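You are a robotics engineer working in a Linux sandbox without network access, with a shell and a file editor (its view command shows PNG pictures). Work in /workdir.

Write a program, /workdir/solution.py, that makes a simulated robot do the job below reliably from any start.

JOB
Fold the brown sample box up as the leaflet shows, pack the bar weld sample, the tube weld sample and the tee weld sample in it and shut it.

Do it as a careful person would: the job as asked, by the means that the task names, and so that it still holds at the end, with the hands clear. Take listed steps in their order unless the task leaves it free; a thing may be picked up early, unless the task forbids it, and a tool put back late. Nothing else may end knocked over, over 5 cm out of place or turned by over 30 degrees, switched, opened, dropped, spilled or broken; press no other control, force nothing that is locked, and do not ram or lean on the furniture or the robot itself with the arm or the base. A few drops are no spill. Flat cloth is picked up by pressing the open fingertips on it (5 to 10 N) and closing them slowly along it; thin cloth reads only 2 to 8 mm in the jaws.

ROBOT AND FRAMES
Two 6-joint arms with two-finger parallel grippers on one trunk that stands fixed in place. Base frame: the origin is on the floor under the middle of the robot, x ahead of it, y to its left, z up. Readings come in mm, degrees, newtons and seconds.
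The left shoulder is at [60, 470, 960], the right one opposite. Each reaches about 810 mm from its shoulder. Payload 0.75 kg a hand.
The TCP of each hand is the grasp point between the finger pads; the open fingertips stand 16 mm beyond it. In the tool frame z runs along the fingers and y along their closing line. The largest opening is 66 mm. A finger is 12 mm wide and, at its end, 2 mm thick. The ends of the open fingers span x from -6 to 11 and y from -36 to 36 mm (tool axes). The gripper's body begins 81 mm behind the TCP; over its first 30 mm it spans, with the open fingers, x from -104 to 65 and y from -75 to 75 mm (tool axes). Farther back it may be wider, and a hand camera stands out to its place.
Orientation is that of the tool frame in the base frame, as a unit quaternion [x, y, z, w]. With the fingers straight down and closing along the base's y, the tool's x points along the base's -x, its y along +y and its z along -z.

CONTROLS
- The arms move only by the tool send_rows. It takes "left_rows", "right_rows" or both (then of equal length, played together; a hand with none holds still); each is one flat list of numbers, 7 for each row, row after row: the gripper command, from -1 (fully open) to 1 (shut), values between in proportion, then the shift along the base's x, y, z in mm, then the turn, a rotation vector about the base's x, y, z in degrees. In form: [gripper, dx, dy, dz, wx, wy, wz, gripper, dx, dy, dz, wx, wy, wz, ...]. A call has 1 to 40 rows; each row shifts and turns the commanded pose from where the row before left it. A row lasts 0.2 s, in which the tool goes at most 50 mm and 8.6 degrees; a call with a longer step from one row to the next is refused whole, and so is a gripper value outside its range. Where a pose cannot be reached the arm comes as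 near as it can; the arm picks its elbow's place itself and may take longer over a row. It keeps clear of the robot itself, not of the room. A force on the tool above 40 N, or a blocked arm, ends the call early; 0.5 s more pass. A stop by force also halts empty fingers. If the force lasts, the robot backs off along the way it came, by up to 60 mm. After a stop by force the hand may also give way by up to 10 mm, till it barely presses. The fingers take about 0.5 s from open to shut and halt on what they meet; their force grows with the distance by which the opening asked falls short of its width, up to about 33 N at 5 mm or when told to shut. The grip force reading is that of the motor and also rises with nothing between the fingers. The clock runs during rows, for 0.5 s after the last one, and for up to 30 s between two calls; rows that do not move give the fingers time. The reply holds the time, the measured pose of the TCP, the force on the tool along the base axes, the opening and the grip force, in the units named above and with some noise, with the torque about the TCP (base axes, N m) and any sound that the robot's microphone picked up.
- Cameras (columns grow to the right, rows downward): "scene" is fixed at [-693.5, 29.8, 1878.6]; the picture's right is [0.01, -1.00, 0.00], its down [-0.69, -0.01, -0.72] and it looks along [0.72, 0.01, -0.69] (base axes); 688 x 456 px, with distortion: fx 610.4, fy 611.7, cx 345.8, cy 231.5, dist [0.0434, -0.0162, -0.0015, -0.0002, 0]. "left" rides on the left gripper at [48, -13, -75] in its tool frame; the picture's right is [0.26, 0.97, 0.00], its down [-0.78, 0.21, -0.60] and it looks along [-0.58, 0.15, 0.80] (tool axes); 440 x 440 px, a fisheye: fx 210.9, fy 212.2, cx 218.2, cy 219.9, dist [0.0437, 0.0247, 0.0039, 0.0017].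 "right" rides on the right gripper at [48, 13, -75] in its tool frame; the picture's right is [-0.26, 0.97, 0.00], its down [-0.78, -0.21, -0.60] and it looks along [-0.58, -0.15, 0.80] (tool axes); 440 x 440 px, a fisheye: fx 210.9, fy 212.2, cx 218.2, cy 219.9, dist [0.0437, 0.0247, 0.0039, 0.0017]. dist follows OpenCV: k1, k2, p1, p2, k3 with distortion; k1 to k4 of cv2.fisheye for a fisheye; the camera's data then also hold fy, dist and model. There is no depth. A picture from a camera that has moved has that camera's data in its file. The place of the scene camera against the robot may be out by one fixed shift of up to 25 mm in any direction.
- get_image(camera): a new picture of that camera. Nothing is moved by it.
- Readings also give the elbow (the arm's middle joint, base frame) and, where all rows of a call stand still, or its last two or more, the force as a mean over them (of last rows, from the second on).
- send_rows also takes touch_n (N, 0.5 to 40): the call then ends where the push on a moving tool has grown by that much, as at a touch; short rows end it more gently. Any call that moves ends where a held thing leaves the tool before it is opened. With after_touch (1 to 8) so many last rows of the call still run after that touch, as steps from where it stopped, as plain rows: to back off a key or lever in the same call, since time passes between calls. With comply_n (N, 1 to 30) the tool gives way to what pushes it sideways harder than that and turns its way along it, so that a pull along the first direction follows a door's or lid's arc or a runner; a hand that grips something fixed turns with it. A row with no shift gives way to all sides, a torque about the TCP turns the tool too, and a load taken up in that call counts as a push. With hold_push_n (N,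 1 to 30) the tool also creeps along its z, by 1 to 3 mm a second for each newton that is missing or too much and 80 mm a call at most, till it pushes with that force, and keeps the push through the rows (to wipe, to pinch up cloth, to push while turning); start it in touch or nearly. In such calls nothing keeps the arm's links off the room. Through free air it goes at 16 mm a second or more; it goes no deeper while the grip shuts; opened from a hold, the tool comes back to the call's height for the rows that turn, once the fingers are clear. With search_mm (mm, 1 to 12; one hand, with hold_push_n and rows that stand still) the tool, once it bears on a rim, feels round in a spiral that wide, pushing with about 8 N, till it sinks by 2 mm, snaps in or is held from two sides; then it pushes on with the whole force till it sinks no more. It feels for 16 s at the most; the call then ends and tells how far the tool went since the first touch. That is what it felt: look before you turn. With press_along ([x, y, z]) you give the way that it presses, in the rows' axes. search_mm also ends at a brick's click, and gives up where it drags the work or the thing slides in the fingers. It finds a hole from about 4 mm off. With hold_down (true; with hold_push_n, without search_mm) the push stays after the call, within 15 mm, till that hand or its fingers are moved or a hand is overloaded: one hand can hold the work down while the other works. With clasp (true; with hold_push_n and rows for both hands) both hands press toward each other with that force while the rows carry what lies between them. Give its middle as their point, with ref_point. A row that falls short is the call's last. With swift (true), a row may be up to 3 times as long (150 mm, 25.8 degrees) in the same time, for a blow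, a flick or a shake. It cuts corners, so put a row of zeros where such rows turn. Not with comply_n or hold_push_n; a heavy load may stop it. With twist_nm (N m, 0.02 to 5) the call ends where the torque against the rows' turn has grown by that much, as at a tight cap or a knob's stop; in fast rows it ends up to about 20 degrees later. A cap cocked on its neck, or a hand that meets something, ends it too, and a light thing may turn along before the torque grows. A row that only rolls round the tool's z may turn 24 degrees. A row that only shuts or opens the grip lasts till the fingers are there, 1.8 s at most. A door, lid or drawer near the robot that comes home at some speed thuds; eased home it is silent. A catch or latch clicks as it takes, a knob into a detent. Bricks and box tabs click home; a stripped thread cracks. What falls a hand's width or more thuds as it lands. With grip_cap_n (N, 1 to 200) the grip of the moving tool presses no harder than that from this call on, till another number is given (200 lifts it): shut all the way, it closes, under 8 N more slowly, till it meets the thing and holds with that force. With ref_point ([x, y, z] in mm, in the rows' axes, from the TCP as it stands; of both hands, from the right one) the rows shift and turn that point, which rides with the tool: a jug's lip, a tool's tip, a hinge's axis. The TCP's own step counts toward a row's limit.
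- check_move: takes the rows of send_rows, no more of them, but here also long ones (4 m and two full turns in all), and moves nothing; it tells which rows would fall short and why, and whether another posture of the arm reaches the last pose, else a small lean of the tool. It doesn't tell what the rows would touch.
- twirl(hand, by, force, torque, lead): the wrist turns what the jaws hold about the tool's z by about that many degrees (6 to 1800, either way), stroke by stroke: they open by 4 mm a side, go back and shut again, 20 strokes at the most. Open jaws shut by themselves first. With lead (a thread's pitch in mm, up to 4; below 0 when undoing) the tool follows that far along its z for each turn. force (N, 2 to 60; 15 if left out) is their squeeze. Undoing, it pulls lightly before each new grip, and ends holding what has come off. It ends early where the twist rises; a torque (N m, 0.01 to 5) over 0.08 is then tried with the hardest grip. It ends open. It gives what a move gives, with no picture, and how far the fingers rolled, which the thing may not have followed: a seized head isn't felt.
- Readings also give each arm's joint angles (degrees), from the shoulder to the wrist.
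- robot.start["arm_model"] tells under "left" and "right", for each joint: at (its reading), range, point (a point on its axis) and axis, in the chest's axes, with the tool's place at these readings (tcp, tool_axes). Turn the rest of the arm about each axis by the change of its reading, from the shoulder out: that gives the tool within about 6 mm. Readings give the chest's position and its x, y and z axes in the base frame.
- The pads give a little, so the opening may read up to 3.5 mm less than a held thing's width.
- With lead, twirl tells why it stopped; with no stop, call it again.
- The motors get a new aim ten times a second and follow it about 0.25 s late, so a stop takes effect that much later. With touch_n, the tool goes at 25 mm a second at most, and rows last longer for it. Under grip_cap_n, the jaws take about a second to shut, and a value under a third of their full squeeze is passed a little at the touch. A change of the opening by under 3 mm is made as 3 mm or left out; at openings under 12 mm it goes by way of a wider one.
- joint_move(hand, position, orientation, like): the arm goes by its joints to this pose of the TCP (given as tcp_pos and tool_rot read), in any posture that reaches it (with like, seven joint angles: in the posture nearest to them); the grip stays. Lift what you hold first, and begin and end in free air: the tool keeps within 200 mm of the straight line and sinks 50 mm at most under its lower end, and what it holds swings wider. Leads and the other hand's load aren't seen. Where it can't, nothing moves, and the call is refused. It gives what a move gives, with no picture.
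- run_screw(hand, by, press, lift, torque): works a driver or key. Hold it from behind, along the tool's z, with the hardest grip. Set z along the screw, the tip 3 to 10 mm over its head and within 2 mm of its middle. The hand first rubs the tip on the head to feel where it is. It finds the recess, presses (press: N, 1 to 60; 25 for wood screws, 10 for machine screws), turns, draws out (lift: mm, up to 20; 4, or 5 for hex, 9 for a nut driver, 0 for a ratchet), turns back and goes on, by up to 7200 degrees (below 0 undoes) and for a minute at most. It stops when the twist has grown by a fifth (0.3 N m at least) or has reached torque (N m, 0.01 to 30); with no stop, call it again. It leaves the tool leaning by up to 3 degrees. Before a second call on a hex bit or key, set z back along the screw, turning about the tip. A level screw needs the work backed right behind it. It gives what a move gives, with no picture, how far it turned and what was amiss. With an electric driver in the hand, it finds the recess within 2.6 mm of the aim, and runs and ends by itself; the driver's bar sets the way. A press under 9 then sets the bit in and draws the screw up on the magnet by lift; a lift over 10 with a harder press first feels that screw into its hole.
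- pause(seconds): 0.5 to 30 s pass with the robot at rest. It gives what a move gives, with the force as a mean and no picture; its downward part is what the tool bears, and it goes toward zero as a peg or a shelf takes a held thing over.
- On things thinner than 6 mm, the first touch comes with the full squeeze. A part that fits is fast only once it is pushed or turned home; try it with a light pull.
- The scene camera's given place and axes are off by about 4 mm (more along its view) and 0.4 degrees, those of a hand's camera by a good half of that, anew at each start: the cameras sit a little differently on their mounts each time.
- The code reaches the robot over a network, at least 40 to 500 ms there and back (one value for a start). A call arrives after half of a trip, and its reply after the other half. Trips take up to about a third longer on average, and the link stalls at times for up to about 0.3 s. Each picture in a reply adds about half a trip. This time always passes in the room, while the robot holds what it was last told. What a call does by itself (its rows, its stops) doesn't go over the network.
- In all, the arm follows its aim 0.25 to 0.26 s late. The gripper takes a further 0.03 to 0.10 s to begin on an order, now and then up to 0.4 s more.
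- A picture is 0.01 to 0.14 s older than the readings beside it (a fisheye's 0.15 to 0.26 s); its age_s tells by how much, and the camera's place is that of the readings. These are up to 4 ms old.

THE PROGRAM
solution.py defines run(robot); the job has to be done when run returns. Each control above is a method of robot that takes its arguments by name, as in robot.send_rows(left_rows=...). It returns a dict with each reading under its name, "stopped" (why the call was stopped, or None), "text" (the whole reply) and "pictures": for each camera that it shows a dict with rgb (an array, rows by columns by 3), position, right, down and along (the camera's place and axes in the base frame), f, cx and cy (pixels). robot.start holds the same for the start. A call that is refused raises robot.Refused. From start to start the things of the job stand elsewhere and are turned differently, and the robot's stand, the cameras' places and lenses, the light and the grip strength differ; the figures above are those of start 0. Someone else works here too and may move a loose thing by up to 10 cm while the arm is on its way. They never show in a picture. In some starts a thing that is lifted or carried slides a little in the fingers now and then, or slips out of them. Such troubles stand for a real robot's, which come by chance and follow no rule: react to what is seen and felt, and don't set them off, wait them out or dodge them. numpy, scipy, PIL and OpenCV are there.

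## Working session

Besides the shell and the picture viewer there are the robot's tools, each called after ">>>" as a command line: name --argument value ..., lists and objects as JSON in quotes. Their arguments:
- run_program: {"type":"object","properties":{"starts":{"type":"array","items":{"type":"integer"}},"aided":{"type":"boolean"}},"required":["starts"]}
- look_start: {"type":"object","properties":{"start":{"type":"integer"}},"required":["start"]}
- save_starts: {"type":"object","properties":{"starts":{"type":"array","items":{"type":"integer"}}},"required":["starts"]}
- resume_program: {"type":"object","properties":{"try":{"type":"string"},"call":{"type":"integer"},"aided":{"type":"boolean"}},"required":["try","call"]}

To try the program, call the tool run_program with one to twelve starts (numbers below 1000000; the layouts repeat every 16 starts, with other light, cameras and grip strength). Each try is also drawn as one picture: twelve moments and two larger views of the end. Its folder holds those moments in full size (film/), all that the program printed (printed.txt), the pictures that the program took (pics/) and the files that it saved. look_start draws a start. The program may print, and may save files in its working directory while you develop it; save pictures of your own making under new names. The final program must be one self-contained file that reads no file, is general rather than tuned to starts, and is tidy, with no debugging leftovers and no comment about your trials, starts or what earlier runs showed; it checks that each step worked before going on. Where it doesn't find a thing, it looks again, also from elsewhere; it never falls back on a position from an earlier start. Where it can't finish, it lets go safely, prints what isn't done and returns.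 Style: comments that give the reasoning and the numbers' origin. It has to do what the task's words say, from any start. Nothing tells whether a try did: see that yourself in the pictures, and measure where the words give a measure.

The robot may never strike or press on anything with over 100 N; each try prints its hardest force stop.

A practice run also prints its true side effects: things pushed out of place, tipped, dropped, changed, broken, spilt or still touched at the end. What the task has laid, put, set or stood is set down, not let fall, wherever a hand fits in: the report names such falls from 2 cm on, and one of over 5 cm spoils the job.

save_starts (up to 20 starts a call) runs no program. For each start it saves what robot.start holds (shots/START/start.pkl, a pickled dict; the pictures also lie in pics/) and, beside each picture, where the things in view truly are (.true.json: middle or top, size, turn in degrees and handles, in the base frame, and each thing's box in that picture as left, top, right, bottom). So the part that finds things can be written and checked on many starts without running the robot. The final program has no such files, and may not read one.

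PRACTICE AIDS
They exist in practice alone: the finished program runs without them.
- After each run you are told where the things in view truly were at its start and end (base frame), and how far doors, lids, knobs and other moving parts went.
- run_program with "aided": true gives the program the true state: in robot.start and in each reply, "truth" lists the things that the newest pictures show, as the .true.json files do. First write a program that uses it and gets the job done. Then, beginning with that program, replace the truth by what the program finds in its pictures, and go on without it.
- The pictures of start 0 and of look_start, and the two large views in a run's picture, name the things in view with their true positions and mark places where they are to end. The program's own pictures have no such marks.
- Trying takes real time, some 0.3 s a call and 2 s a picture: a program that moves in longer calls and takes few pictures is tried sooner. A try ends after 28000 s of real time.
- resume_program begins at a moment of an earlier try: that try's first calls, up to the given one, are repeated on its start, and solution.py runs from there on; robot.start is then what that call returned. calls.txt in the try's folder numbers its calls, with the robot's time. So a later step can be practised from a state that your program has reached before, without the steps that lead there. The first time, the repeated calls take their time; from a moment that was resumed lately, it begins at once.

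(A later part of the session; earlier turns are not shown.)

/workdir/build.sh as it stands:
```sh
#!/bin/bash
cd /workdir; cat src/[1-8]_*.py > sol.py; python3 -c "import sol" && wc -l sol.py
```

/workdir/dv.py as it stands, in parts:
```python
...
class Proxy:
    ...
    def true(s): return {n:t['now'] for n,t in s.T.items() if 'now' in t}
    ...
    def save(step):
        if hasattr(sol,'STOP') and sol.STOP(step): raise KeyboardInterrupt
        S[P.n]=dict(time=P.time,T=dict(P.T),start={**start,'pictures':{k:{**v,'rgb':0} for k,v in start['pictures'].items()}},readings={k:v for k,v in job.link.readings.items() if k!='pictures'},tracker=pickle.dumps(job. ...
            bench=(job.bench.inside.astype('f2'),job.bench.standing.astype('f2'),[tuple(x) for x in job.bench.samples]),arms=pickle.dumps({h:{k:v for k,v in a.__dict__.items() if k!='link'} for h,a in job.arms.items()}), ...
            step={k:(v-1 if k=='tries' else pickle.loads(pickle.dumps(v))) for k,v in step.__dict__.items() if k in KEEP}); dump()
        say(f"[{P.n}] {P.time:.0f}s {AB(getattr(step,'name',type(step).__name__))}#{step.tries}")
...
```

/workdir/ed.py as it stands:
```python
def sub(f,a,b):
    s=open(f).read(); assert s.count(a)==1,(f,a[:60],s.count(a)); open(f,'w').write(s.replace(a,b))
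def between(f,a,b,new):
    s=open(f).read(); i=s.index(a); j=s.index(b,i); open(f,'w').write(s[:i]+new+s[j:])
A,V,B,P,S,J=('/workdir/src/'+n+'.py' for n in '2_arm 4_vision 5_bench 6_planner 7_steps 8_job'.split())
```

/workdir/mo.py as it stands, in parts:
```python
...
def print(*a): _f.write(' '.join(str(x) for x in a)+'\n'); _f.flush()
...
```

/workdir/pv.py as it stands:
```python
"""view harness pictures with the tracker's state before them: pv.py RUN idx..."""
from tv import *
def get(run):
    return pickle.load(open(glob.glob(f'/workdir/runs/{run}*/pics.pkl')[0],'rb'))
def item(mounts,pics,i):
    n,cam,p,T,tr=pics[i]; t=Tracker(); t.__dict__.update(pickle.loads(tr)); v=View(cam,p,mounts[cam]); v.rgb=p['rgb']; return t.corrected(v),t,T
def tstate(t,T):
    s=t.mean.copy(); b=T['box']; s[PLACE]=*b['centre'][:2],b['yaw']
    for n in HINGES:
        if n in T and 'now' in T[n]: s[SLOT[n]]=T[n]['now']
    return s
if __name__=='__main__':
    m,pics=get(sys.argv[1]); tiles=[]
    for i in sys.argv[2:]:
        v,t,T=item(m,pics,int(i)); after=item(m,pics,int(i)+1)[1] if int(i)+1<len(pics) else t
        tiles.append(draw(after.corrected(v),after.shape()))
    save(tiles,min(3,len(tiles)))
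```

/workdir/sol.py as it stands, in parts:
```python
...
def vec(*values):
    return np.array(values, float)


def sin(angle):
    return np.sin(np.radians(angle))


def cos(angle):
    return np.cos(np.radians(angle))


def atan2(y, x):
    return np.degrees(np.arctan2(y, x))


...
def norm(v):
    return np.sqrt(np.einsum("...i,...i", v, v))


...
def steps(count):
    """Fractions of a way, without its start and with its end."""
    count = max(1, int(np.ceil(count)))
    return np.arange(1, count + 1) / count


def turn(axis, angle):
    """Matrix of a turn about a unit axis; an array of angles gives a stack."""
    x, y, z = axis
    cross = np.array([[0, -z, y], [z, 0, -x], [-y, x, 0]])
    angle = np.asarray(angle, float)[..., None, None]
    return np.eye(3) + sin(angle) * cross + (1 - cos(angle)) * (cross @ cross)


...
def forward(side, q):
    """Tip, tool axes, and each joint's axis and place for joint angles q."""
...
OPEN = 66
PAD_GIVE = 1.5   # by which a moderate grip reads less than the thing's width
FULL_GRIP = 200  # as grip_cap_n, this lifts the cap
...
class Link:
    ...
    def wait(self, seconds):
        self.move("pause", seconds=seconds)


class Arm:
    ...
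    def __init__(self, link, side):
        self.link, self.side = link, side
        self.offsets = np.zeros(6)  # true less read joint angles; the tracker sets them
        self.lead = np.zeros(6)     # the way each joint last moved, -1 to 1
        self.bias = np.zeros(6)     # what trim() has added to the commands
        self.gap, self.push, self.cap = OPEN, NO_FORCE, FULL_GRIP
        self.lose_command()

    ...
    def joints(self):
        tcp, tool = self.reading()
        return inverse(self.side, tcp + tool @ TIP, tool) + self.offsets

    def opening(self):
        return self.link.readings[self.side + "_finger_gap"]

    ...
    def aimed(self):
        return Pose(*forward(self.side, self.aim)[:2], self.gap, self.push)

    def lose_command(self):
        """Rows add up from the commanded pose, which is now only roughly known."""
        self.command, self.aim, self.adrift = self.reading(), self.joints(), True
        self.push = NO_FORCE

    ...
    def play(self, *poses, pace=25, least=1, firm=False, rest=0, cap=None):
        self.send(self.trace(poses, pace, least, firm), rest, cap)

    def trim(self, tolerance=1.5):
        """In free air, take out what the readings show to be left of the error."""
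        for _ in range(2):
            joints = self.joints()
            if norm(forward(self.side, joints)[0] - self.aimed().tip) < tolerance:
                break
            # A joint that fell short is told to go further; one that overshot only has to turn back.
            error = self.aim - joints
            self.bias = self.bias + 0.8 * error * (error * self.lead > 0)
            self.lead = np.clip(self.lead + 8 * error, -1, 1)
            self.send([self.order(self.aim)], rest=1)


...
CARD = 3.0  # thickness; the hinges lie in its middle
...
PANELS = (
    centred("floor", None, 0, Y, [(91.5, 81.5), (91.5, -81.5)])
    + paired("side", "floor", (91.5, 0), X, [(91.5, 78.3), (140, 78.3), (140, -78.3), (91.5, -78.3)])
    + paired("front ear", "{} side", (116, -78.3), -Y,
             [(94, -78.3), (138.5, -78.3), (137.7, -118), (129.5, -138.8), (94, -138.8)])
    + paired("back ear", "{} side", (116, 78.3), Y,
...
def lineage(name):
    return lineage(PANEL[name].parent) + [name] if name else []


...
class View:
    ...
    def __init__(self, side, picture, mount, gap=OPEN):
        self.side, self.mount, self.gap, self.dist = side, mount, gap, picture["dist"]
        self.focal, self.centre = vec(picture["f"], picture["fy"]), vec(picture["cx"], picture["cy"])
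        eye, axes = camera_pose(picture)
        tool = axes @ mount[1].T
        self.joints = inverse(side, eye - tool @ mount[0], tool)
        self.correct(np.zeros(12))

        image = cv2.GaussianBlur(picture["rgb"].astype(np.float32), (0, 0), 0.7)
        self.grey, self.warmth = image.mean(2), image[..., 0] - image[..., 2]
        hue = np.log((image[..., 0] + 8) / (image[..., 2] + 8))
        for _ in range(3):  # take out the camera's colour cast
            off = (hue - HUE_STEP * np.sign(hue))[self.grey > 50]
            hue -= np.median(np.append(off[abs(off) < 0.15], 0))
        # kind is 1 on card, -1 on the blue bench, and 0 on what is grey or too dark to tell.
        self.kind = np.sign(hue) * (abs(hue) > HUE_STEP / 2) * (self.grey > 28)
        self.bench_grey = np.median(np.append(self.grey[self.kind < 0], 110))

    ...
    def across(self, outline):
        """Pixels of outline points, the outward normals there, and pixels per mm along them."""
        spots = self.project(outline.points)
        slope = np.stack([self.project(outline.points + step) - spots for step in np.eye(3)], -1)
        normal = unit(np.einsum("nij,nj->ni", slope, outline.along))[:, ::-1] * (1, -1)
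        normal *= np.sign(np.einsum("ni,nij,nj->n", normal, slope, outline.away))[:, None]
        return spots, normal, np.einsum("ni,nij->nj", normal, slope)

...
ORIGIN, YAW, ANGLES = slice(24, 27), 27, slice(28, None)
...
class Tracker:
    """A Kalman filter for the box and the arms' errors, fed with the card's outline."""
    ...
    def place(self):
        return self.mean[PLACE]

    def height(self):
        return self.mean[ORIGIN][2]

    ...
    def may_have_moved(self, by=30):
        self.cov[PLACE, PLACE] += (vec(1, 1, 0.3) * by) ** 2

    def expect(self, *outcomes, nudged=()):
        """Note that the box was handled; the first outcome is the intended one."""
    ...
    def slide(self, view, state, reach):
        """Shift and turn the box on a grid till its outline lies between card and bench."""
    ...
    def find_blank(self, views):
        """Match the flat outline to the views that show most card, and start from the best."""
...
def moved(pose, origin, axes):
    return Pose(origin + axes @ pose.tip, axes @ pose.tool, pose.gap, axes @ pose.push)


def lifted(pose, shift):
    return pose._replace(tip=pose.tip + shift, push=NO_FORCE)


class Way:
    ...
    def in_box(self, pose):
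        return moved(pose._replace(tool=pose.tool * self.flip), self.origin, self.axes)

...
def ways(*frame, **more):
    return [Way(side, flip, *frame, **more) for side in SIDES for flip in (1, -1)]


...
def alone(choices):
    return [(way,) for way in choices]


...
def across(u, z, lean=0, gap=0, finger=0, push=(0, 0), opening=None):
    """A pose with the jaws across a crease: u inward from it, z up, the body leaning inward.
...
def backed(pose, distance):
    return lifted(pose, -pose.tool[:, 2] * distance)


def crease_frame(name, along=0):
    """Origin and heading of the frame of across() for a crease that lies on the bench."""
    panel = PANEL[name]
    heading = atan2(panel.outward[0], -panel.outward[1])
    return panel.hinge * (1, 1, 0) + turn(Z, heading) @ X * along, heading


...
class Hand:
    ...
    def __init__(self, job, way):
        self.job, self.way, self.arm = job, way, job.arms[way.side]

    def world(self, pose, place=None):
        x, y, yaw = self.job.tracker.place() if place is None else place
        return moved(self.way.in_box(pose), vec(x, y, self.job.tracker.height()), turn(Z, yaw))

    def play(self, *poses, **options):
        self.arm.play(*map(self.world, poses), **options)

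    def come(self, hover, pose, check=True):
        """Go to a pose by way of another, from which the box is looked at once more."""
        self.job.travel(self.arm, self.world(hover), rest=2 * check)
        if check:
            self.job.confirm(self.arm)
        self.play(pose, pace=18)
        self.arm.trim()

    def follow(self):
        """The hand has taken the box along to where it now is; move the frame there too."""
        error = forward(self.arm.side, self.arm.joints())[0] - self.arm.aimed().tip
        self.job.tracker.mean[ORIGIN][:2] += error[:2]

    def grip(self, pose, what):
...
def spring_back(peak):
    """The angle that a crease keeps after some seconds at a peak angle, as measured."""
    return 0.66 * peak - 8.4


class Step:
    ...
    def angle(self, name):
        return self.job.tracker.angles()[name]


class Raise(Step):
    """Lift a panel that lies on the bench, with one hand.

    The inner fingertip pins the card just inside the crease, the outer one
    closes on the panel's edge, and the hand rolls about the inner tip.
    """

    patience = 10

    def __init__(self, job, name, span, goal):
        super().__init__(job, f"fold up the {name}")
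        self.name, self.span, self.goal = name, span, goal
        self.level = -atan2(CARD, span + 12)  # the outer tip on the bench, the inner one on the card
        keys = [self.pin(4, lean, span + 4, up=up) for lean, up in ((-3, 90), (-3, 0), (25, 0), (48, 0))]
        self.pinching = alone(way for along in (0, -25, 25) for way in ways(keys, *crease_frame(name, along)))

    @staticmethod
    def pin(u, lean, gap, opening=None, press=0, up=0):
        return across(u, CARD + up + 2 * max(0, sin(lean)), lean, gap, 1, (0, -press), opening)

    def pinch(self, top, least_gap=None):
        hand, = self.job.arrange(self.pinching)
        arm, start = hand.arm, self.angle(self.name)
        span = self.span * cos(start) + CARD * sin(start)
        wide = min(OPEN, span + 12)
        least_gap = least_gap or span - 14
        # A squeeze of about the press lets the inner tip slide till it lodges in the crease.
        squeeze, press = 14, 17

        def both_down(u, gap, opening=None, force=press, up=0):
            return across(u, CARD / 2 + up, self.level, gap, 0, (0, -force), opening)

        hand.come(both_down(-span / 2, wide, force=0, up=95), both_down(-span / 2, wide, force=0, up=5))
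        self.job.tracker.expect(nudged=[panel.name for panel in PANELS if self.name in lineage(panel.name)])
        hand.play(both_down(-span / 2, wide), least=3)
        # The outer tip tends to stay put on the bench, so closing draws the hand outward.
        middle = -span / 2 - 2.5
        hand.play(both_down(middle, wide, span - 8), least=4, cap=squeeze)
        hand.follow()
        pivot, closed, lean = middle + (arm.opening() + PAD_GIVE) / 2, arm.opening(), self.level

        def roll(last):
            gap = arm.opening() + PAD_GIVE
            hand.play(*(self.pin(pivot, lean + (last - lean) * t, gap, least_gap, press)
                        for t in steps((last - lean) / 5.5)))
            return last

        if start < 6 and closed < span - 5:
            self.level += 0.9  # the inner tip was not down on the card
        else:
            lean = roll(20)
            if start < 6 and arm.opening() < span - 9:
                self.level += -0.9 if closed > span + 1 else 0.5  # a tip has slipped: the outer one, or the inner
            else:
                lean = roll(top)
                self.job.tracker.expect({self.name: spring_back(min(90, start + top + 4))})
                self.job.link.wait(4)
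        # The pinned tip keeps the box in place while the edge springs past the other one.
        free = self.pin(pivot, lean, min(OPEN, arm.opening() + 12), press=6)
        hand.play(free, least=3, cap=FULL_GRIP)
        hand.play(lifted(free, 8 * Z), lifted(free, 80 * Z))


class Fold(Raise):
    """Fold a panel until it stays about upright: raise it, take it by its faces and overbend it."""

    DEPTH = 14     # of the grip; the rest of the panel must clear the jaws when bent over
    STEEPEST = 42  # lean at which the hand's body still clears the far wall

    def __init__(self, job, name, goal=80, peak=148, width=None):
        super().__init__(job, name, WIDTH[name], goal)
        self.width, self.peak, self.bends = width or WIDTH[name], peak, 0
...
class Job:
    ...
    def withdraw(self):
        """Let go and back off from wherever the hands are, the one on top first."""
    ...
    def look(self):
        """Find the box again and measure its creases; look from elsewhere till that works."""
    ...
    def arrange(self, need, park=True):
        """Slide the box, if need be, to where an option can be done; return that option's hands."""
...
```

```bash
cd /workdir
grep "^7[2-7] " runs/053_start11/trace.txt | cut -c1-120
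cat > tweak.py <<'E'
def xp(step,f,S,N,extra,level):
    self=step
    hand, = job.arrange(self.pinching)
    arm = hand.arm; span = self.span
    wide = min(OPEN, span + extra); least=span-14; dz=[0]
    W=hand.world; hand.world=lambda p,place=None: W(p._replace(tip=p.tip+dz[0]*Z),place)
    both=lambda u,gap,opening=None,force=N,up=0,f=0: across(u, CARD / 2 + up, level, gap, 0, (f, -force), opening)
    m0=-span-5.5+wide/2
    if arm.aimed().tip[2]>800: hand.come(both(m0,wide,force=0,up=95),both(m0,wide,force=0,up=5))
    else: hand.play(both(m0,wide,force=0,up=20),least=3); hand.play(both(m0,wide,force=0,up=5)); arm.trim()
    p0=P.place(); t0=job.tracker.place().copy(); F=lambda: vec(*job.link.readings[arm.side+'_wrist_force']); ez=lambda:(forward(arm.side, arm.joints())[0] - arm.aimed().tip)[2]
    hand.play(both(m0,wide),least=3)
    dz[0]=ez(); middle=m0-2.5
    hand.play(both(middle,wide,span-8,f=f),least=4,cap=S); hand.follow()
    pivot,gap=middle+(arm.opening()+PAD_GIVE)/2,arm.opening()+PAD_GIVE; L=f'{arm.opening():.0f}/'; F1=norm(F())
    pin=lambda lean,gap,op,push,up=0: across(pivot,CARD+up+2*max(0,sin(lean)),lean,gap,1,push,op)
    hand.play(*(pin(level+(10-level)*t,gap,least,(f,-N)) for t in steps(2.4)))
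    L+=f"{arm.opening():.0f}/a{P.true()[self.name]:.0f}/F{max(F1,norm(F())):.0f}/d{norm((P.place()-p0)[:2]):.0f}"
    hand.play(pin(0,arm.opening()+PAD_GIVE,least,(0,-5)),least=2)
    free=pin(0,min(OPEN,arm.opening()+12),None,(0,0),1); hand.play(free,least=3,cap=FULL_GRIP); hand.play(backed(free,20))
    job.tracker.mean[PLACE]=t0+P.place()-p0; job.tracker.may_have_moved()
    return L
def fs(step):
    for cfg in [(0,14,18,12),(6,14,18,12),(10,14,18,12),(6,10,18,12),(6,18,18,12),(6,14,18,18),(10,10,18,12),(6,10,13,12),(6,7,18,18)]:
        R=[]
        for level in (-4.2,-3.4,-2.6,-1.8):
            try: R.append(xp(step,*cfg,level))
            except Setback as e: R.append('stop'); job.withdraw(); job.look()
        say(*cfg,' '.join(R)); job.look()
    raise KeyboardInterrupt
job.finish_step=fs
E
```

```text
72 come:1150 l e-1,2,-1 F0,-1,3 g60.8 
73 trim:328 l e-0,3,-3 F4,12,5 g60.8 
74 trim:328 l e0,-1,-1 F-0,2,-2 g60.8 
75 xp:12 l e0,-2,2 F1,4,29 g60.6 
76 xp:15 l e2,-2,0 F-2,-5,-1 g51.5 stopped in row 3 (left hand): the force on the tool passed its limit at 40 N (th @=38
77 withdraw:1846 l e-1,-4,3 F1,1,-5 g66.0 
```

>>> run_program --starts '[4,11,6]' --aided true

```text
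start 4: the program ran to its end; ended at 669 s after 398 calls; force stops 0; side effects: none; picture: runs/054_start4/film.png
truly, at the start (base frame, mm): brown sample box middle [380.0, 250.0, 741.0], turned 71.0 degrees; bar weld sample middle [409.0, -130.0, 748.0], turned 116.0 degrees; brown sample box inside top [378.0, 250.0, 743.0], turned 71.0 degrees; tube weld sample middle [552.0, -5.0, 750.0], turned -60.0 degrees; tee weld sample middle [602.0, -158.0, 750.0], turned -4.0 degrees; brown sample box left side middle [343.0, 140.0, 741.0], turned to 0.0 degrees (shut 90.0, open 0.0); brown sample box back wall middle [280.0, 284.0, 741.0], turned to -0.0 degrees (shut 90.0, open 0.0); brown sample box front wall middle [480.0, 215.0, 741.0], turned to -0.0 degrees (shut 90.0, open 0.0); brown sample box left back ear middle [243.0, 174.0, 741.0], turned to 0.0 degrees (shut 90.0, open 0.0); brown sample box left front ear middle [444.0, 106.0, 741.0], turned to -0.0 degrees (shut 90.0, open 0.0); brown sample box wall top middle [506.0, 207.0, 741.0], turned to -0.0 degrees (shut 90.0, open 0.0); brown sample box right side middle [417.0, 359.0, 741.0], turned to 0.0 degrees (shut 90.0, open 0.0); brown sample box inner wall middle [531.0, 198.0, 741.0], turned to 0.0 degrees (shut 90.0, open 0.0); brown sample box right back ear middle [318.0, 393.0, 741.0], turned to 0.0 degrees (shut 90.0, open 0.0); brown sample box right front ear middle [519.0, 324.0, 741.0], turned to -0.0 degrees (shut 90.0, open 0.0); brown sample box lid middle [185.0, 316.0, 741.0], turned to 0.0 degrees (shut 90.0, open 0.0)
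truly, at the end (base frame, mm): brown sample box middle [437.0, 296.0, 741.0], turned 54.0 degrees; bar weld sample middle [409.0, -130.0, 748.0], turned 116.0 degrees; brown sample box inside top [436.0, 297.0, 743.0], turned 54.0 degrees; tube weld sample middle [552.0, -5.0, 750.0], turned -60.0 degrees; tee weld sample middle [602.0, -158.0, 750.0], turned -4.0 degrees; brown sample box back wall middle [351.0, 357.0, 742.0], turned to 0.0 degrees (shut 90.0, open 0.0); brown sample box left back ear middle [285.0, 263.0, 742.0], turned to 0.6 degrees (shut 90.0, open 0.0); brown sample box right back ear middle [419.0, 451.0, 742.0], turned to 0.3 degrees (shut 90.0, open 0.0); brown sample box lid middle [270.0, 416.0, 742.0], turned to -0.0 degrees (shut 90.0, open 0.0); brown sample box left side middle [370.0, 202.0, 742.0], turned to 0.2 degrees (shut 90.0, open 0.0); brown sample box right side middle [505.0, 390.0, 742.0], turned to 0.4 degrees (shut 90.0, open 0.0); brown sample box left lid wing middle [206.0, 332.0, 742.0], turned to 0.2 degrees (shut 90.0, open 0.0); brown sample box right lid wing middle [328.0, 503.0, 742.0], turned to 0.0 degrees (shut 90.0, open 0.0); brown sample box front wall middle [524.0, 234.0, 742.0], turned to 0.1 degrees (shut 90.0, open 0.0); brown sample box wall top middle [546.0, 218.0, 742.0], turned to -0.0 degrees (shut 90.0, open 0.0); brown sample box left front ear middle [458.0, 139.0, 742.0], turned to 0.4 degrees (shut 90.0, open 0.0)
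truly, parts that move: brown sample box left side turns from 90 (shut) to 0 (open) degrees: 0 at the start, -0.2 to 14.9 on the way, 0.2 at the end; brown sample box back wall turns from 90 (shut) to 0 (open) degrees: -0 at the start, -0 to 0.2 on the way, 0 at the end; brown sample box front wall turns from 90 (shut) to 0 (open) degrees: -0 at the start, -0 to 0.6 on the way, 0.1 at the end; brown sample box left back ear turns from 90 (shut) to 0 (open) degrees: 0 at the start, 0 to 1.1 on the way, 0.6 at the end; brown sample box left front ear turns from 90 (shut) to 0 (open) degrees: -0 at the start, -0 to 0.9 on the way, 0.4 at the end; brown sample box wall top turns from 90 (shut) to 0 (open) degrees: -0 at the start, -0.1 to -0 on the way, -0 at the end; brown sample box right side turns from 90 (shut) to 0 (open) degrees: 0 at the start, 0 to 0.4 on the way, 0.4 at the end; brown sample box inner wall turns from 90 (shut) to 0 (open) degrees: 0 at the start, -0.1 to 0 on the way, -0 at the end

start 11: the program ran to its end; ended at 605 s after 382 calls; force stops 2, the hardest at 40 N; side effects: none; picture: runs/054_start11/film.png
truly, at the start (base frame, mm): brown sample box middle [302.0, 171.0, 741.0], turned 51.0 degrees; bar weld sample middle [596.0, -97.0, 748.0], turned 4.0 degrees; brown sample box inside top [300.0, 172.0, 743.0], turned 51.0 degrees; tube weld sample middle [395.0, -86.0, 750.0], turned -46.0 degrees; tee weld sample middle [481.0, -150.0, 750.0], turned -67.0 degrees; brown sample box front wall middle [385.0, 105.0, 741.0], turned to -0.0 degrees (shut 90.0, open 0.0); brown sample box right front ear middle [458.0, 195.0, 741.0], turned to -0.0 degrees (shut 90.0, open 0.0); brown sample box wall top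 middle [406.0, 88.0, 741.0], turned to -0.0 degrees (shut 90.0, open 0.0); brown sample box right side middle [374.0, 262.0, 741.0], turned to 0.0 degrees (shut 90.0, open 0.0); brown sample box inner wall middle [427.0, 71.0, 741.0], turned to 0.0 degrees (shut 90.0, open 0.0); brown sample box left front ear middle [314.0, 14.0, 741.0], turned to -0.0 degrees (shut 90.0, open 0.0); brown sample box back wall middle [219.0, 237.0, 741.0], turned to -0.0 degrees (shut 90.0, open 0.0); brown sample box left side middle [230.0, 81.0, 741.0], turned to 0.0 degrees (shut 90.0, open 0.0); brown sample box right back ear middle [291.0, 327.0, 741.0], turned to 0.0 degrees (shut 90.0, open 0.0); brown sample box left back ear middle [148.0, 146.0, 741.0], turned to 0.0 degrees (shut 90.0, open 0.0); brown sample box lid middle [140.0, 300.0, 741.0], turned to 0.0 degrees (shut 90.0, open 0.0)
truly, at the end (base frame, mm): brown sample box middle [427.0, 226.0, 742.0], turned 45.0 degrees; bar weld sample middle [596.0, -97.0, 748.0], turned 4.0 degrees; brown sample box inside top [426.0, 227.0, 743.0], turned 45.0 degrees; tube weld sample middle [395.0, -86.0, 750.0], turned -46.0 degrees; tee weld sample middle [481.0, -150.0, 750.0], turned -67.0 degrees; brown sample box back wall middle [352.0, 301.0, 742.0], turned to -0.0 degrees (shut 90.0, open 0.0); brown sample box left back ear middle [271.0, 219.0, 742.0], turned to 1.0 degrees (shut 90.0, open 0.0); brown sample box right back ear middle [434.0, 382.0, 742.0], turned to 0.4 degrees (shut 90.0, open 0.0); brown sample box left side middle [345.0, 144.0, 742.0], turned to -0.0 degrees (shut 90.0, open 0.0); brown sample box lid middle [281.0, 372.0, 742.0], turned to 0.0 degrees (shut 90.0, open 0.0); brown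 sample box right side middle [509.0, 308.0, 742.0], turned to 0.4 degrees (shut 90.0, open 0.0); brown sample box left lid wing middle [204.0, 299.0, 742.0], turned to 0.2 degrees (shut 90.0, open 0.0); brown sample box right lid wing middle [353.0, 448.0, 742.0], turned to 0.2 degrees (shut 90.0, open 0.0); brown sample box front wall middle [502.0, 151.0, 742.0], turned to 0.0 degrees (shut 90.0, open 0.0); brown sample box wall top middle [521.0, 132.0, 742.0], turned to -0.0 degrees (shut 90.0, open 0.0); brown sample box left front ear middle [421.0, 68.0, 742.0], turned to 0.7 degrees (shut 90.0, open 0.0)
truly, parts that move: brown sample box front wall turns from 90 (shut) to 0 (open) degrees: -0 at the start, -0 to 0.6 on the way, 0 at the end; brown sample box right front ear turns from 90 (shut) to 0 (open) degrees: -0 at the start, -0 to 0.4 on the way, 0.2 at the end; brown sample box wall top turns from 90 (shut) to 0 (open) degrees: -0 at the start, -0.2 to -0 on the way, -0 at the end; brown sample box right side turns from 90 (shut) to 0 (open) degrees: 0 at the start, 0 to 0.6 on the way, 0.4 at the end; brown sample box inner wall turns from 90 (shut) to 0 (open) degrees: 0 at the start, -0.1 to 0 on the way, -0 at the end; brown sample box left front ear turns from 90 (shut) to 0 (open) degrees: -0 at the start, -0 to 1 on the way, 0.7 at the end; brown sample box back wall turns from 90 (shut) to 0 (open) degrees: -0 at the start, -0 to 0.2 on the way, -0 at the end; brown sample box left side turns from 90 (shut) to 0 (open) degrees: 0 at the start, -0.2 to 14.1 on the way, -0 at the end

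start 6: the program ran to its end; ended at 524 s after 385 calls; force stops 0; side effects: none; picture: runs/054_start6/film.png
truly, at the start (base frame, mm): brown sample box middle [352.0, 190.0, 741.0], turned 49.0 degrees; bar weld sample middle [613.0, -79.0, 748.0], turned -22.0 degrees; brown sample box inside top [350.0, 191.0, 743.0], turned 49.0 degrees; tube weld sample middle [525.0, -29.0, 750.0], turned 65.0 degrees; tee weld sample middle [419.0, -110.0, 750.0], turned -42.0 degrees; brown sample box left front ear middle [356.0, 32.0, 741.0], turned to -0.0 degrees (shut 90.0, open 0.0); brown sample box front wall middle [431.0, 120.0, 741.0], turned to -0.0 degrees (shut 90.0, open 0.0); brown sample box right side middle [428.0, 277.0, 741.0], turned to 0.0 degrees (shut 90.0, open 0.0); brown sample box wall top middle [452.0, 102.0, 741.0], turned to -0.0 degrees (shut 90.0, open 0.0); brown sample box back wall middle [272.0, 260.0, 741.0], turned to -0.0 degrees (shut 90.0, open 0.0); brown sample box left side middle [275.0, 103.0, 741.0], turned to 0.0 degrees (shut 90.0, open 0.0); brown sample box right front ear middle [509.0, 206.0, 741.0], turned to -0.0 degrees (shut 90.0, open 0.0); brown sample box inner wall middle [472.0, 85.0, 741.0], turned to 0.0 degrees (shut 90.0, open 0.0); brown sample box right back ear middle [349.0, 346.0, 741.0], turned to 0.0 degrees (shut 90.0, open 0.0); brown sample box left back ear middle [196.0, 173.0, 741.0], turned to 0.0 degrees (shut 90.0, open 0.0); brown sample box lid middle [197.0, 326.0, 741.0], turned to 0.0 degrees (shut 90.0, open 0.0)
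truly, at the end (base frame, mm): brown sample box middle [420.0, 216.0, 741.0], turned 43.0 degrees; bar weld sample middle [613.0, -79.0, 748.0], turned -22.0 degrees; brown sample box inside top [419.0, 217.0, 743.0], turned 43.0 degrees; tube weld sample middle [525.0, -29.0, 750.0], turned 65.0 degrees; tee weld sample middle [419.0, -110.0, 750.0], turned -42.0 degrees; brown sample box back wall middle [348.0, 293.0, 741.0], turned to 0.0 degrees (shut 90.0, open 0.0); brown sample box left back ear middle [264.0, 214.0, 743.0], turned to 0.4 degrees (shut 90.0, open 0.0); brown sample box left side middle [336.0, 137.0, 743.0], turned to 2.5 degrees (shut 90.0, open 0.0); brown sample box right back ear middle [433.0, 371.0, 742.0], turned to 0.4 degrees (shut 90.0, open 0.0); brown sample box lid middle [279.0, 366.0, 741.0], turned to -0.0 degrees (shut 90.0, open 0.0); brown sample box right side middle [505.0, 295.0, 742.0], turned to 0.4 degrees (shut 90.0, open 0.0); brown sample box left lid wing middle [200.0, 297.0, 742.0], turned to 0.3 degrees (shut 90.0, open 0.0); brown sample box right lid wing middle [354.0, 441.0, 742.0], turned to 0.1 degrees (shut 90.0, open 0.0); brown sample box front wall middle [493.0, 138.0, 742.0], turned to 0.1 degrees (shut 90.0, open 0.0); brown sample box wall top middle [511.0, 118.0, 742.0], turned to -0.1 degrees (shut 90.0, open 0.0); brown sample box left front ear middle [409.0, 58.0, 743.0], turned to 0.1 degrees (shut 90.0, open 0.0)
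truly, parts that move: brown sample box left front ear turns from 90 (shut) to 0 (open) degrees: -0 at the start, -0 to 0.4 on the way, 0.1 at the end; brown sample box front wall turns from 90 (shut) to 0 (open) degrees: -0 at the start, -0 to 0.4 on the way, 0.1 at the end; brown sample box right side turns from 90 (shut) to 0 (open) degrees: 0 at the start, 0 to 0.4 on the way, 0.4 at the end; brown sample box wall top turns from 90 (shut) to 0 (open) degrees: -0 at the start, -0.1 to -0 on the way, -0.1 at the end; brown sample box back wall turns from 90 (shut) to 0 (open) degrees: -0 at the start, -0 to 0.2 on the way, 0 at the end; brown sample box left side turns from 90 (shut) to 0 (open) degrees: 0 at the start, -0.1 to 16.4 on the way, 2.5 at the end; brown sample box right front ear turns from 90 (shut) to 0 (open) degrees: -0 at the start, -0 to 0.6 on the way, 0.3 at the end; brown sample box inner wall turns from 90 (shut) to 0 (open) degrees: 0 at the start, 0 to 0 on the way, -0 at the end
```

```bash
cd /workdir && for s in 4 11 6; do echo == $s; grep -v "look\|survey\|^end\|^stop" runs/054_start$s/out.txt | cut -c1-130; done
```

```text
== 4
0 14 18 12 42/34/a0/F21/d3 44/43/a13/F26/d4 51/45/a13/F26/d2 54/35/a0/F27/d1
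6 14 18 12 42/34/a0/F23/d4 46/45/a12/F20/d7 53/45/a11/F26/d7 57/43/a0/F26/d7
10 14 18 12 42/35/a0/F22/d20 50/45/a12/F23/d15 54/51/a13/F26/d7 56/52/a13/F31/d11
6 10 18 12 43/42/a12/F23/d4 48/47/a12/F25/d1 52/50/a13/F29/d2 56/55/a14/F30/d5
6 18 18 12 42/34/a0/F19/d6 44/42/a12/F26/d4 52/34/a0/F30/d6 55/34/a0/F27/d12
6 14 18 18 44/33/a0/F21/d6 50/45/a12/F24/d7 56/34/a0/F24/d5 61/58/a15/F30/d4
10 10 18 12 46/34/a0/F27/d13 48/45/a12/F26/d12 55/53/a14/F30/d6 57/55/a14/F26/d8
6 10 13 12 44/34/a0/F24/d7 46/42/a12/F22/d6 54/34/a1/F22/d11 54/38/a1/F20/d11
6 7 18 18 48/35/a0/F24/d8 50/35/a1/F25/d3 57/55/a14/F26/d1 59/58/a14/F25/d5
== 11
  move l 304,169,50 > 394,169,50
  41 stopped in row 4 (left hand): the force on the tool passed its limit at 40 N (th
0 14 18 12 stop 44/43/a13/F15/d4 53/34/a0/F16/d4 52/45/a12/F14/d3
  98 stopped in row 2 (left hand): the force on the tool passed its limit at 40 N (th
6 14 18 12 42/34/a0/F14/d6 44/41/a12/F16/d7 stop 55/37/a0/F17/d9
10 14 18 12 42/34/a0/F14/d19 43/34/a0/F17/d19 50/45/a12/F19/d19 54/46/a11/F18/d20
6 10 18 12 42/33/a0/F14/d6 45/43/a12/F17/d4 52/51/a14/F18/d1 55/54/a13/F17/d6
6 18 18 12 42/34/a0/F13/d4 43/34/a0/F13/d9 45/42/a12/F17/d8 55/34/a0/F19/d13
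6 14 18 18 42/34/a0/F13/d6 45/41/a12/F16/d6 56/53/a14/F20/d2 61/53/a12/F20/d9
10 10 18 12 42/33/a0/F15/d21 44/42/a12/F18/d18 52/46/a12/F16/d15 56/53/a12/F19/d16
6 10 13 12 42/34/a-0/F8/d11 43/40/a12/F12/d13 52/48/a12/F15/d7 55/52/a13/F14/d9
6 7 18 18 49/37/a0/F12/d6 50/37/a0/F14/d4 57/54/a13/F14/d3 58/58/a14/F15/d4
== 6
0 14 18 12 41/34/a0/F20/d2 44/44/a12/F23/d5 50/50/a13/F23/d4 55/54/a14/F26/d0
6 14 18 12 43/40/a12/F23/d4 42/41/a12/F22/d3 52/49/a12/F24/d3 55/54/a14/F30/d3
10 14 18 12 42/33/a0/F21/d13 44/41/a12/F23/d13 51/47/a12/F24/d9 54/51/a13/F29/d13
6 10 18 12 45/34/a-0/F23/d4 46/42/a12/F22/d4 52/51/a13/F26/d1 56/55/a15/F29/d2
6 18 18 12 41/34/a0/F22/d4 44/43/a12/F23/d3 53/45/a12/F27/d4 55/35/a0/F25/d6
6 14 18 18 45/34/a0/F22/d7 46/44/a12/F26/d2 52/51/a13/F28/d1 60/59/a16/F30/d3
10 10 18 12 48/34/a0/F26/d9 47/42/a12/F25/d11 55/52/a13/F29/d6 55/54/a16/F32/d8
  move l 419,290,47 > 404,200,47
6 10 13 12 46/36/a0/F20/d7 46/44/a13/F18/d6 55/52/a14/F23/d4 56/52/a15/F21/d11
6 7 18 18 50/35/a0/F21/d4 48/36/a1/F25/d4 59/57/a16/F28/d4 64/60/a15/F26/d1
```

```bash
cd /workdir && rm tweak.py
python3 - <<'E'
from ed import *
between(S,"class Raise(Step):","class Fold(Raise):",'''class Raise(Step):
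    """Lift a panel that lies on the bench, with one hand.

    The inner fingertip pins the card just inside the crease, the outer one
    closes on the panel's edge, and the hand rolls about the inner tip.
    """

    patience = 10

    def __init__(self, job, name, span, goal):
        super().__init__(job, f"fold up the {name}")
        self.name, self.span, self.goal = name, span, goal
        # The outer tip is to be on the bench and the inner one, with most of the load, on the card.
        self.level = -atan2(0.8 * CARD, span + 12)
        keys = [self.pin(4, lean, span + 4, up=up) for lean, up in ((-3, 90), (-3, 0), (25, 0), (48, 0))]
        self.pinching = alone(way for along in (0, -25, 25) for way in ways(keys, *crease_frame(name, along)))

    @staticmethod
    def pin(u, lean, gap, opening=None, press=0, up=0):
        # Pushing inward by half of what the bench's friction holds takes load off the pinning tip.
        return across(u, CARD + up + 2 * max(0, sin(lean)), lean, gap, 1, (press / 3, -press), opening)

    def pinch(self, top, least_gap=None):
        hand, = self.job.arrange(self.pinching)
        arm, start = hand.arm, self.angle(self.name)
        flat, span = start < 6, self.span * cos(start) + CARD * sin(start)
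        wide, least_gap = min(OPEN, span + 12), least_gap or span - 14

        def both_down(u, push=(0, 0), opening=None, up=0):
            return across(u, CARD / 2 + up, self.level, wide, 0, push, opening)

        hand.come(both_down(-span / 2, up=95), both_down(-span / 2, up=5))
        self.job.tracker.expect(nudged=[panel.name for panel in PANELS if self.name in lineage(panel.name)])
        hand.play(both_down(-span / 2, (0, -12)), least=3)
        hand.feel_height()
        # The outer tip tends to stay put on the bench, so closing draws the hand outward.
        # The pinning tip slides if the squeeze is much over half the press.
        middle = -span / 2 - 2.5
        hand.play(both_down(-span / 2, (0, -18)), both_down(middle, (6, -18), span - 8),
                  least=3, cap=10 if flat else 14)
        hand.follow()
        pivot, closed, lean = middle + (arm.opening() + PAD_GIVE) / 2, arm.opening(), self.level

        def roll(last, press):
            gap, first = arm.opening() + PAD_GIVE, -arm.push[2]
            hand.play(*(self.pin(pivot, lean + (last - lean) * t, gap, least_gap, first + (press - first) * t)
                        for t in steps((last - lean) / 5.5)))
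            return last

        if flat and closed < span - 5:
            self.level += 0.9  # the inner tip was not down on the card
        else:
            lean = roll(20, 18)
            if flat and arm.opening() < span - 9:
                self.level += -0.8 if closed > span + 3 else 0.6  # a tip has slipped: the outer one, or the inner
            else:
                lean = roll(top, 12)
                self.job.tracker.expect({self.name: spring_back(min(90, start + top + 4))})
                self.job.link.wait(4)
        # A leaning tip that is pressed into the crease sticks there; unloaded and set upright it comes free.
        hand.play(self.pin(pivot, lean, arm.opening() + PAD_GIVE, least_gap, 2), least=2)
        hand.play(self.pin(pivot, lean, min(OPEN, arm.opening() + 12), up=1), least=3, cap=FULL_GRIP)
        upright = self.pin(pivot, min(lean, 6), OPEN)
        hand.play(upright._replace(push=-4 * Z), backed(upright, 8), backed(upright, 80))


''')
sub(S,"""        self.job, self.way, self.arm = job, way, job.arms[way.side]

    def world(self, pose, place=None):
        x, y, yaw = self.job.tracker.place() if place is None else place
        return moved(self.way.in_box(pose), vec(x, y, self.job.tracker.height()), turn(Z, yaw))
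""","""        self.job, self.way, self.arm = job, way, job.arms[way.side]

    def world(self, pose, place=None):
        x, y, yaw = self.job.tracker.place() if place is None else place
        return moved(self.way.in_box(pose), vec(x, y, self.job.tracker.height() + self.arm.rise), turn(Z, yaw))
""")
sub(S,'''    def follow(self):
        """The hand has taken the box along to where it now is; move the frame there too."""
        error = forward(self.arm.side, self.arm.joints())[0] - self.arm.aimed().tip
        self.job.tracker.mean[ORIGIN][:2] += error[:2]
''','''    def feel_height(self):
        """The hand is pressed down on the flat card, so what it is off its aim is an error in height."""
        self.arm.rise = np.clip(self.arm.rise + self.arm.error()[2], -4, 4)

    def follow(self):
        """The hand has taken the box along to where it now is; move the frame there too."""
        self.job.tracker.mean[ORIGIN][:2] += self.arm.error()[:2]
''')
sub(A,"""        self.gap, self.push, self.cap = OPEN""","""        self.rise = 0               # mm by which the bench feels higher than it looks
        self.gap, self.push, self.cap = OPEN""")
sub(A,'''    def lose_command(self):''','''    def error(self):
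        return forward(self.side, self.joints())[0] - self.aimed().tip

    def lose_command(self):''')
sub(A,'''            joints = self.joints()
            if norm(forward(self.side, joints)[0] - self.aimed().tip) < tolerance:
                break
''','''            if norm(self.error()) < tolerance:
                break
''')
sub(A,"error = self.aim - joints","error = self.aim - self.joints()")
E
./build.sh; python3 - <<'E'
from pv import *
m,p=get('051_start9'); print(len(p))
tiles=[]
for i in (0,1,3,4):
    v,t,T=item(m,p,i); k=np.stack([(v.kind>0)*255,(v.kind==0)*128,(v.kind<0)*255],-1).astype('u1'); tiles.append(np.vstack([v.rgb,k]))
from PIL import Image
Image.fromarray(np.hstack(tiles)).resize((1320,660)).save('v/a.png')
E
```

```text
2030 sol.py
18
```

View /workdir/v/a.png

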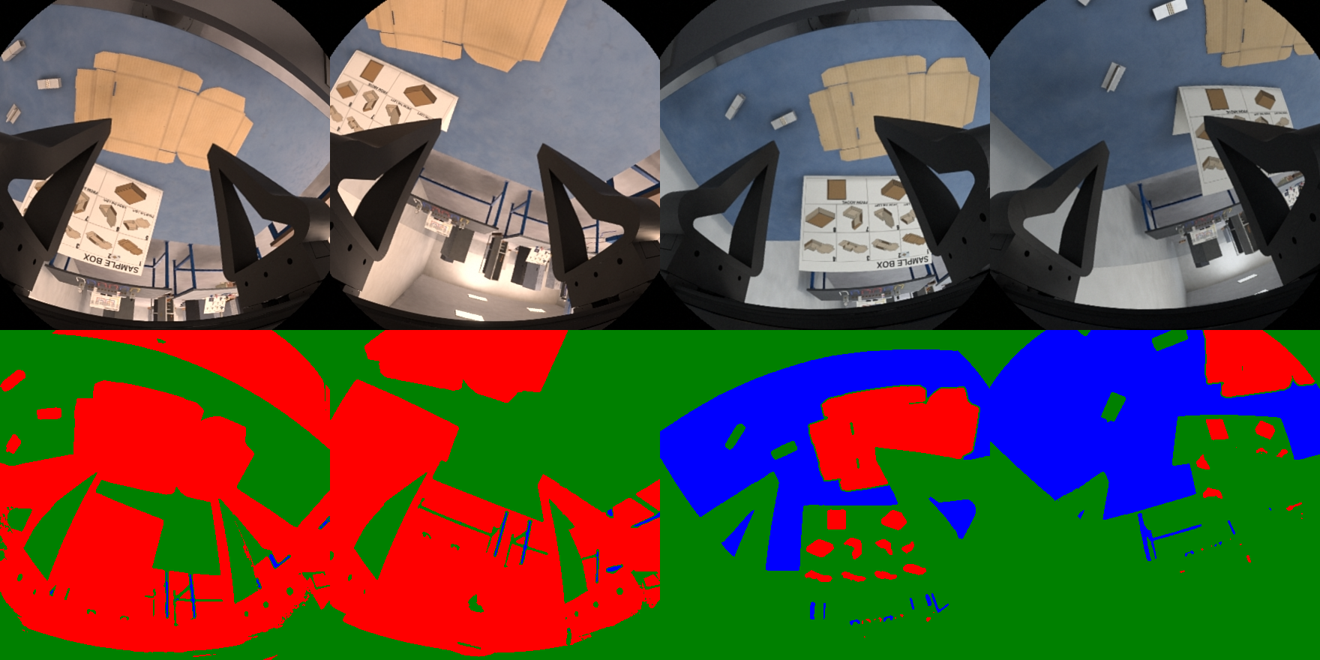

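```bash
cd /workdir && cat > hc.py <<'E'
from pv import *
import json
from PIL import Image
def est(rgb):
    image=cv2.GaussianBlur(rgb.astype('f4'),(0,0),.7); g=image.mean(2); hue=np.log((image[...,0]+8)/(image[...,2]+8))
    low=np.zeros(g.shape,bool); low[250:]=1
    m=low&(g>20)&(g<75); c0=np.median(np.log((image[...,0][m]+1)/(image[...,2][m]+1)))
    h=hue[g>50]; cs=np.arange(-.45,.45,.01); sc=[sum((abs(h-c-k*HUE_STEP)<.08).sum() for k in(-1,0,1)) for c in cs]
    c=c0
    for _ in range(3):
        off=(h-c)-HUE_STEP*np.sign(h-c); c+=np.median(np.append(off[abs(off)<.15],0))
    return c0,cs[np.argmax(sc)],c
for run in ['049_start13','049_start2','049_start4','050_start14','050_start8','051_start11','051_start2','051_start9','054_start6']:
    m,p=get(run)
    for cam in SIDES:
        E=np.array([est(x[2]['rgb']) for x in p if x[1]==cam][:30]); print(run,cam[0],len(E),*[f'{np.median(e):.2f}[{e.min():.2f},{e.max():.2f}]' for e in E.T])
E
python3 hc.py; ls shots | tr '\n' ' '
```

```text
049_start13 l 0
049_start13 r 0
049_start2 l 19 0.05[0.03,0.07] 0.07[0.03,0.09] 0.08[0.08,0.09]
049_start2 r 7 0.05[0.02,0.08] 0.06[0.05,0.08] 0.09[0.08,0.10]
049_start4 l 30 0.06[0.04,0.09] 0.06[0.05,0.09] 0.06[0.06,0.09]
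049_start4 r 10 -0.14[-0.19,-0.11] -0.07[-0.09,-0.06] -0.07[-0.08,-0.05]
050_start14 l 9 0.09[0.07,0.09] 0.08[0.08,0.09] 0.09[0.08,0.09]
050_start14 r 7 0.12[0.11,0.14] 0.12[0.10,0.13] 0.13[0.12,0.13]
050_start8 l 18 0.04[0.01,0.05] 0.05[0.03,0.05] 0.05[0.04,0.06]
050_start8 r 7 0.04[0.03,0.05] 0.06[0.06,0.07] 0.06[0.06,0.07]
051_start11 l 30 0.11[0.09,0.15] 0.12[0.09,0.15] 0.13[0.11,0.15]
051_start11 r 12 0.03[0.02,0.05] 0.06[0.04,0.07] 0.08[0.06,0.09]
051_start2 l 30 0.06[-0.02,0.12] 0.06[0.02,0.12] 0.08[0.07,0.11]
051_start2 r 12 0.07[0.03,0.09] 0.07[0.05,0.12] 0.10[0.08,0.11]
051_start9 l 9 0.32[0.31,0.33] 0.24[0.22,0.24] 0.25[0.24,0.25]
051_start9 r 9 -0.03[-0.04,-0.02] -0.02[-0.02,-0.01] -0.01[-0.02,-0.01]
054_start6 l 27 0.10[0.08,0.14] 0.10[0.08,0.10] 0.11[0.10,0.11]
054_start6 r 7 0.06[0.05,0.08] 0.08[0.07,0.09] 0.10[0.08,0.10]
0 1 10 11 12 13 14 15 2 3 4 5 6 7 8 9 
```

```bash
cd /workdir && python3 - <<'E'
from ed import *
sub(V,"""        for _ in range(3):  # take out the camera's colour cast
""","""        # Take out the camera's colour cast: roughly by the dark grey fingers, then by card and bench.
        hue -= np.median(np.append(hue[250:][abs(self.grey[250:] - 47) < 27], 0))
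        for _ in range(3):
""")
E
./build.sh; echo 051_start2 > cfg.txt; python3 - <<'E'
from pv import *
m,p=get('051_start9'); vs=[item(m,p,i)[0] for i in range(6)]; t=Tracker(); print(bool(t.find_blank(vs)),t.place())
E
```

```text
2032 sol.py
True [427.8  32.7  -0.7]
```

>>> resume_program --try "051_start2" --call 299 --aided true

```text
start 2: the program ran to its end; ended at 1439 s after 323 calls; force stops 3, the hardest at 41 N; side effects: none; picture: runs/055_start2/film.png
truly, at the start (base frame, mm): brown sample box middle [468.0, 6.0, 741.0], turned -8.0 degrees; bar weld sample middle [605.0, -251.0, 748.0], turned 0.0 degrees; brown sample box inside top [468.0, 8.0, 743.0], turned -8.0 degrees; tube weld sample middle [627.0, -157.0, 750.0], turned -109.0 degrees; tee weld sample middle [462.0, -240.0, 750.0], turned -28.0 degrees; brown sample box left back ear middle [368.0, 126.0, 741.0], turned to 0.0 degrees (shut 90.0, open 0.0); brown sample box left side middle [353.0, 22.0, 741.0], turned to 0.0 degrees (shut 90.0, open 0.0); brown sample box back wall middle [482.0, 111.0, 741.0], turned to -0.0 degrees (shut 90.0, open 0.0); brown sample box left lid wing middle [391.0, 228.0, 741.0], turned to 0.0 degrees (shut 90.0, open 0.0); brown sample box left front ear middle [339.0, -85.0, 741.0], turned to -0.0 degrees (shut 90.0, open 0.0); brown sample box lid middle [495.0, 211.0, 741.0], turned to 0.0 degrees (shut 90.0, open 0.0); brown sample box front wall middle [454.0, -98.0, 741.0], turned to -0.0 degrees (shut 90.0, open 0.0); brown sample box wall top middle [450.0, -126.0, 741.0], turned to -0.0 degrees (shut 90.0, open 0.0); brown sample box right back ear middle [596.0, 95.0, 741.0], turned to 0.0 degrees (shut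 90.0, open 0.0); brown sample box right side middle [583.0, -9.0, 741.0], turned to 0.0 degrees (shut 90.0, open 0.0); brown sample box inner wall middle [447.0, -152.0, 741.0], turned to 0.0 degrees (shut 90.0, open 0.0)
truly, at the end (base frame, mm): brown sample box middle [356.0, 100.0, 741.0], turned -3.0 degrees; bar weld sample middle [405.0, 93.0, 751.0], turned 88.0 degrees; brown sample box inside top [356.0, 101.0, 743.0], turned -3.0 degrees; tube weld sample middle [309.0, 101.0, 753.0], turned -92.0 degrees; tee weld sample middle [357.0, 108.0, 753.0], turned -93.0 degrees; brown sample box lid middle [360.0, 188.0, 852.0], turned to 55.6 degrees (shut 90.0, open 0.0); brown sample box lid flap middle [358.0, 146.0, 918.0], turned to 92.7 degrees (shut 90.0, open 0.0); brown sample box left lid wing middle [271.0, 173.0, 850.0], turned to 87.6 degrees (shut 90.0, open 0.0); brown sample box right lid wing middle [447.0, 165.0, 850.0], turned to 87.1 degrees (shut 90.0, open 0.0)
truly, parts that move: brown sample box left back ear turns from 90 (shut) to 0 (open) degrees: 0 at the start, -25.8 to 148.1 on the way, 87.1 at the end; brown sample box left side turns from 90 (shut) to 0 (open) degrees: 0 at the start, 0 to 147.1 on the way, 89.9 at the end; brown sample box back wall turns from 90 (shut) to 0 (open) degrees: -0 at the start, -2 to 90.6 on the way, 52 at the end; brown sample box left lid wing turns from 90 (shut) to 0 (open) degrees: 0 at the start, 0 to 153.3 on the way, 87.6 at the end; brown sample box left front ear turns from 90 (shut) to 0 (open) degrees: -0 at the start, -25.4 to 147.7 on the way, 89.6 at the end; brown sample box lid turns from 90 (shut) to 0 (open) degrees: 0 at the start, -1.1 to 92 on the way, 55.6 at the end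; brown sample box front wall turns from 90 (shut) to 0 (open) degrees: -0 at the start, -3.7 to 90.6 on the way, 89.4 at the end; brown sample box wall top turns from 90 (shut) to 0 (open) degrees: -0 at the start, -5.8 to 87.5 on the way, 87 at the end
To shut the lid: stopped in row 9 (left hand): the force on the tool passed its limit at 40 N (the readings are from after the stop); the commanded pose is now the measured one; looking again.
To shut the lid: stopped in row 12 (left hand): the force on the tool passed its limit at 41 N (the readings are from after the stop); the commanded pose is now the measured one; looking again.
To shut the lid: stopped in row 10 (left hand): the force on the tool passed its limit at 40 N (the readings are from after the stop); the commanded pose is now the measured one; looking again.
Stopped: it did not work in 4 tries. Not done: shut the lid.
```

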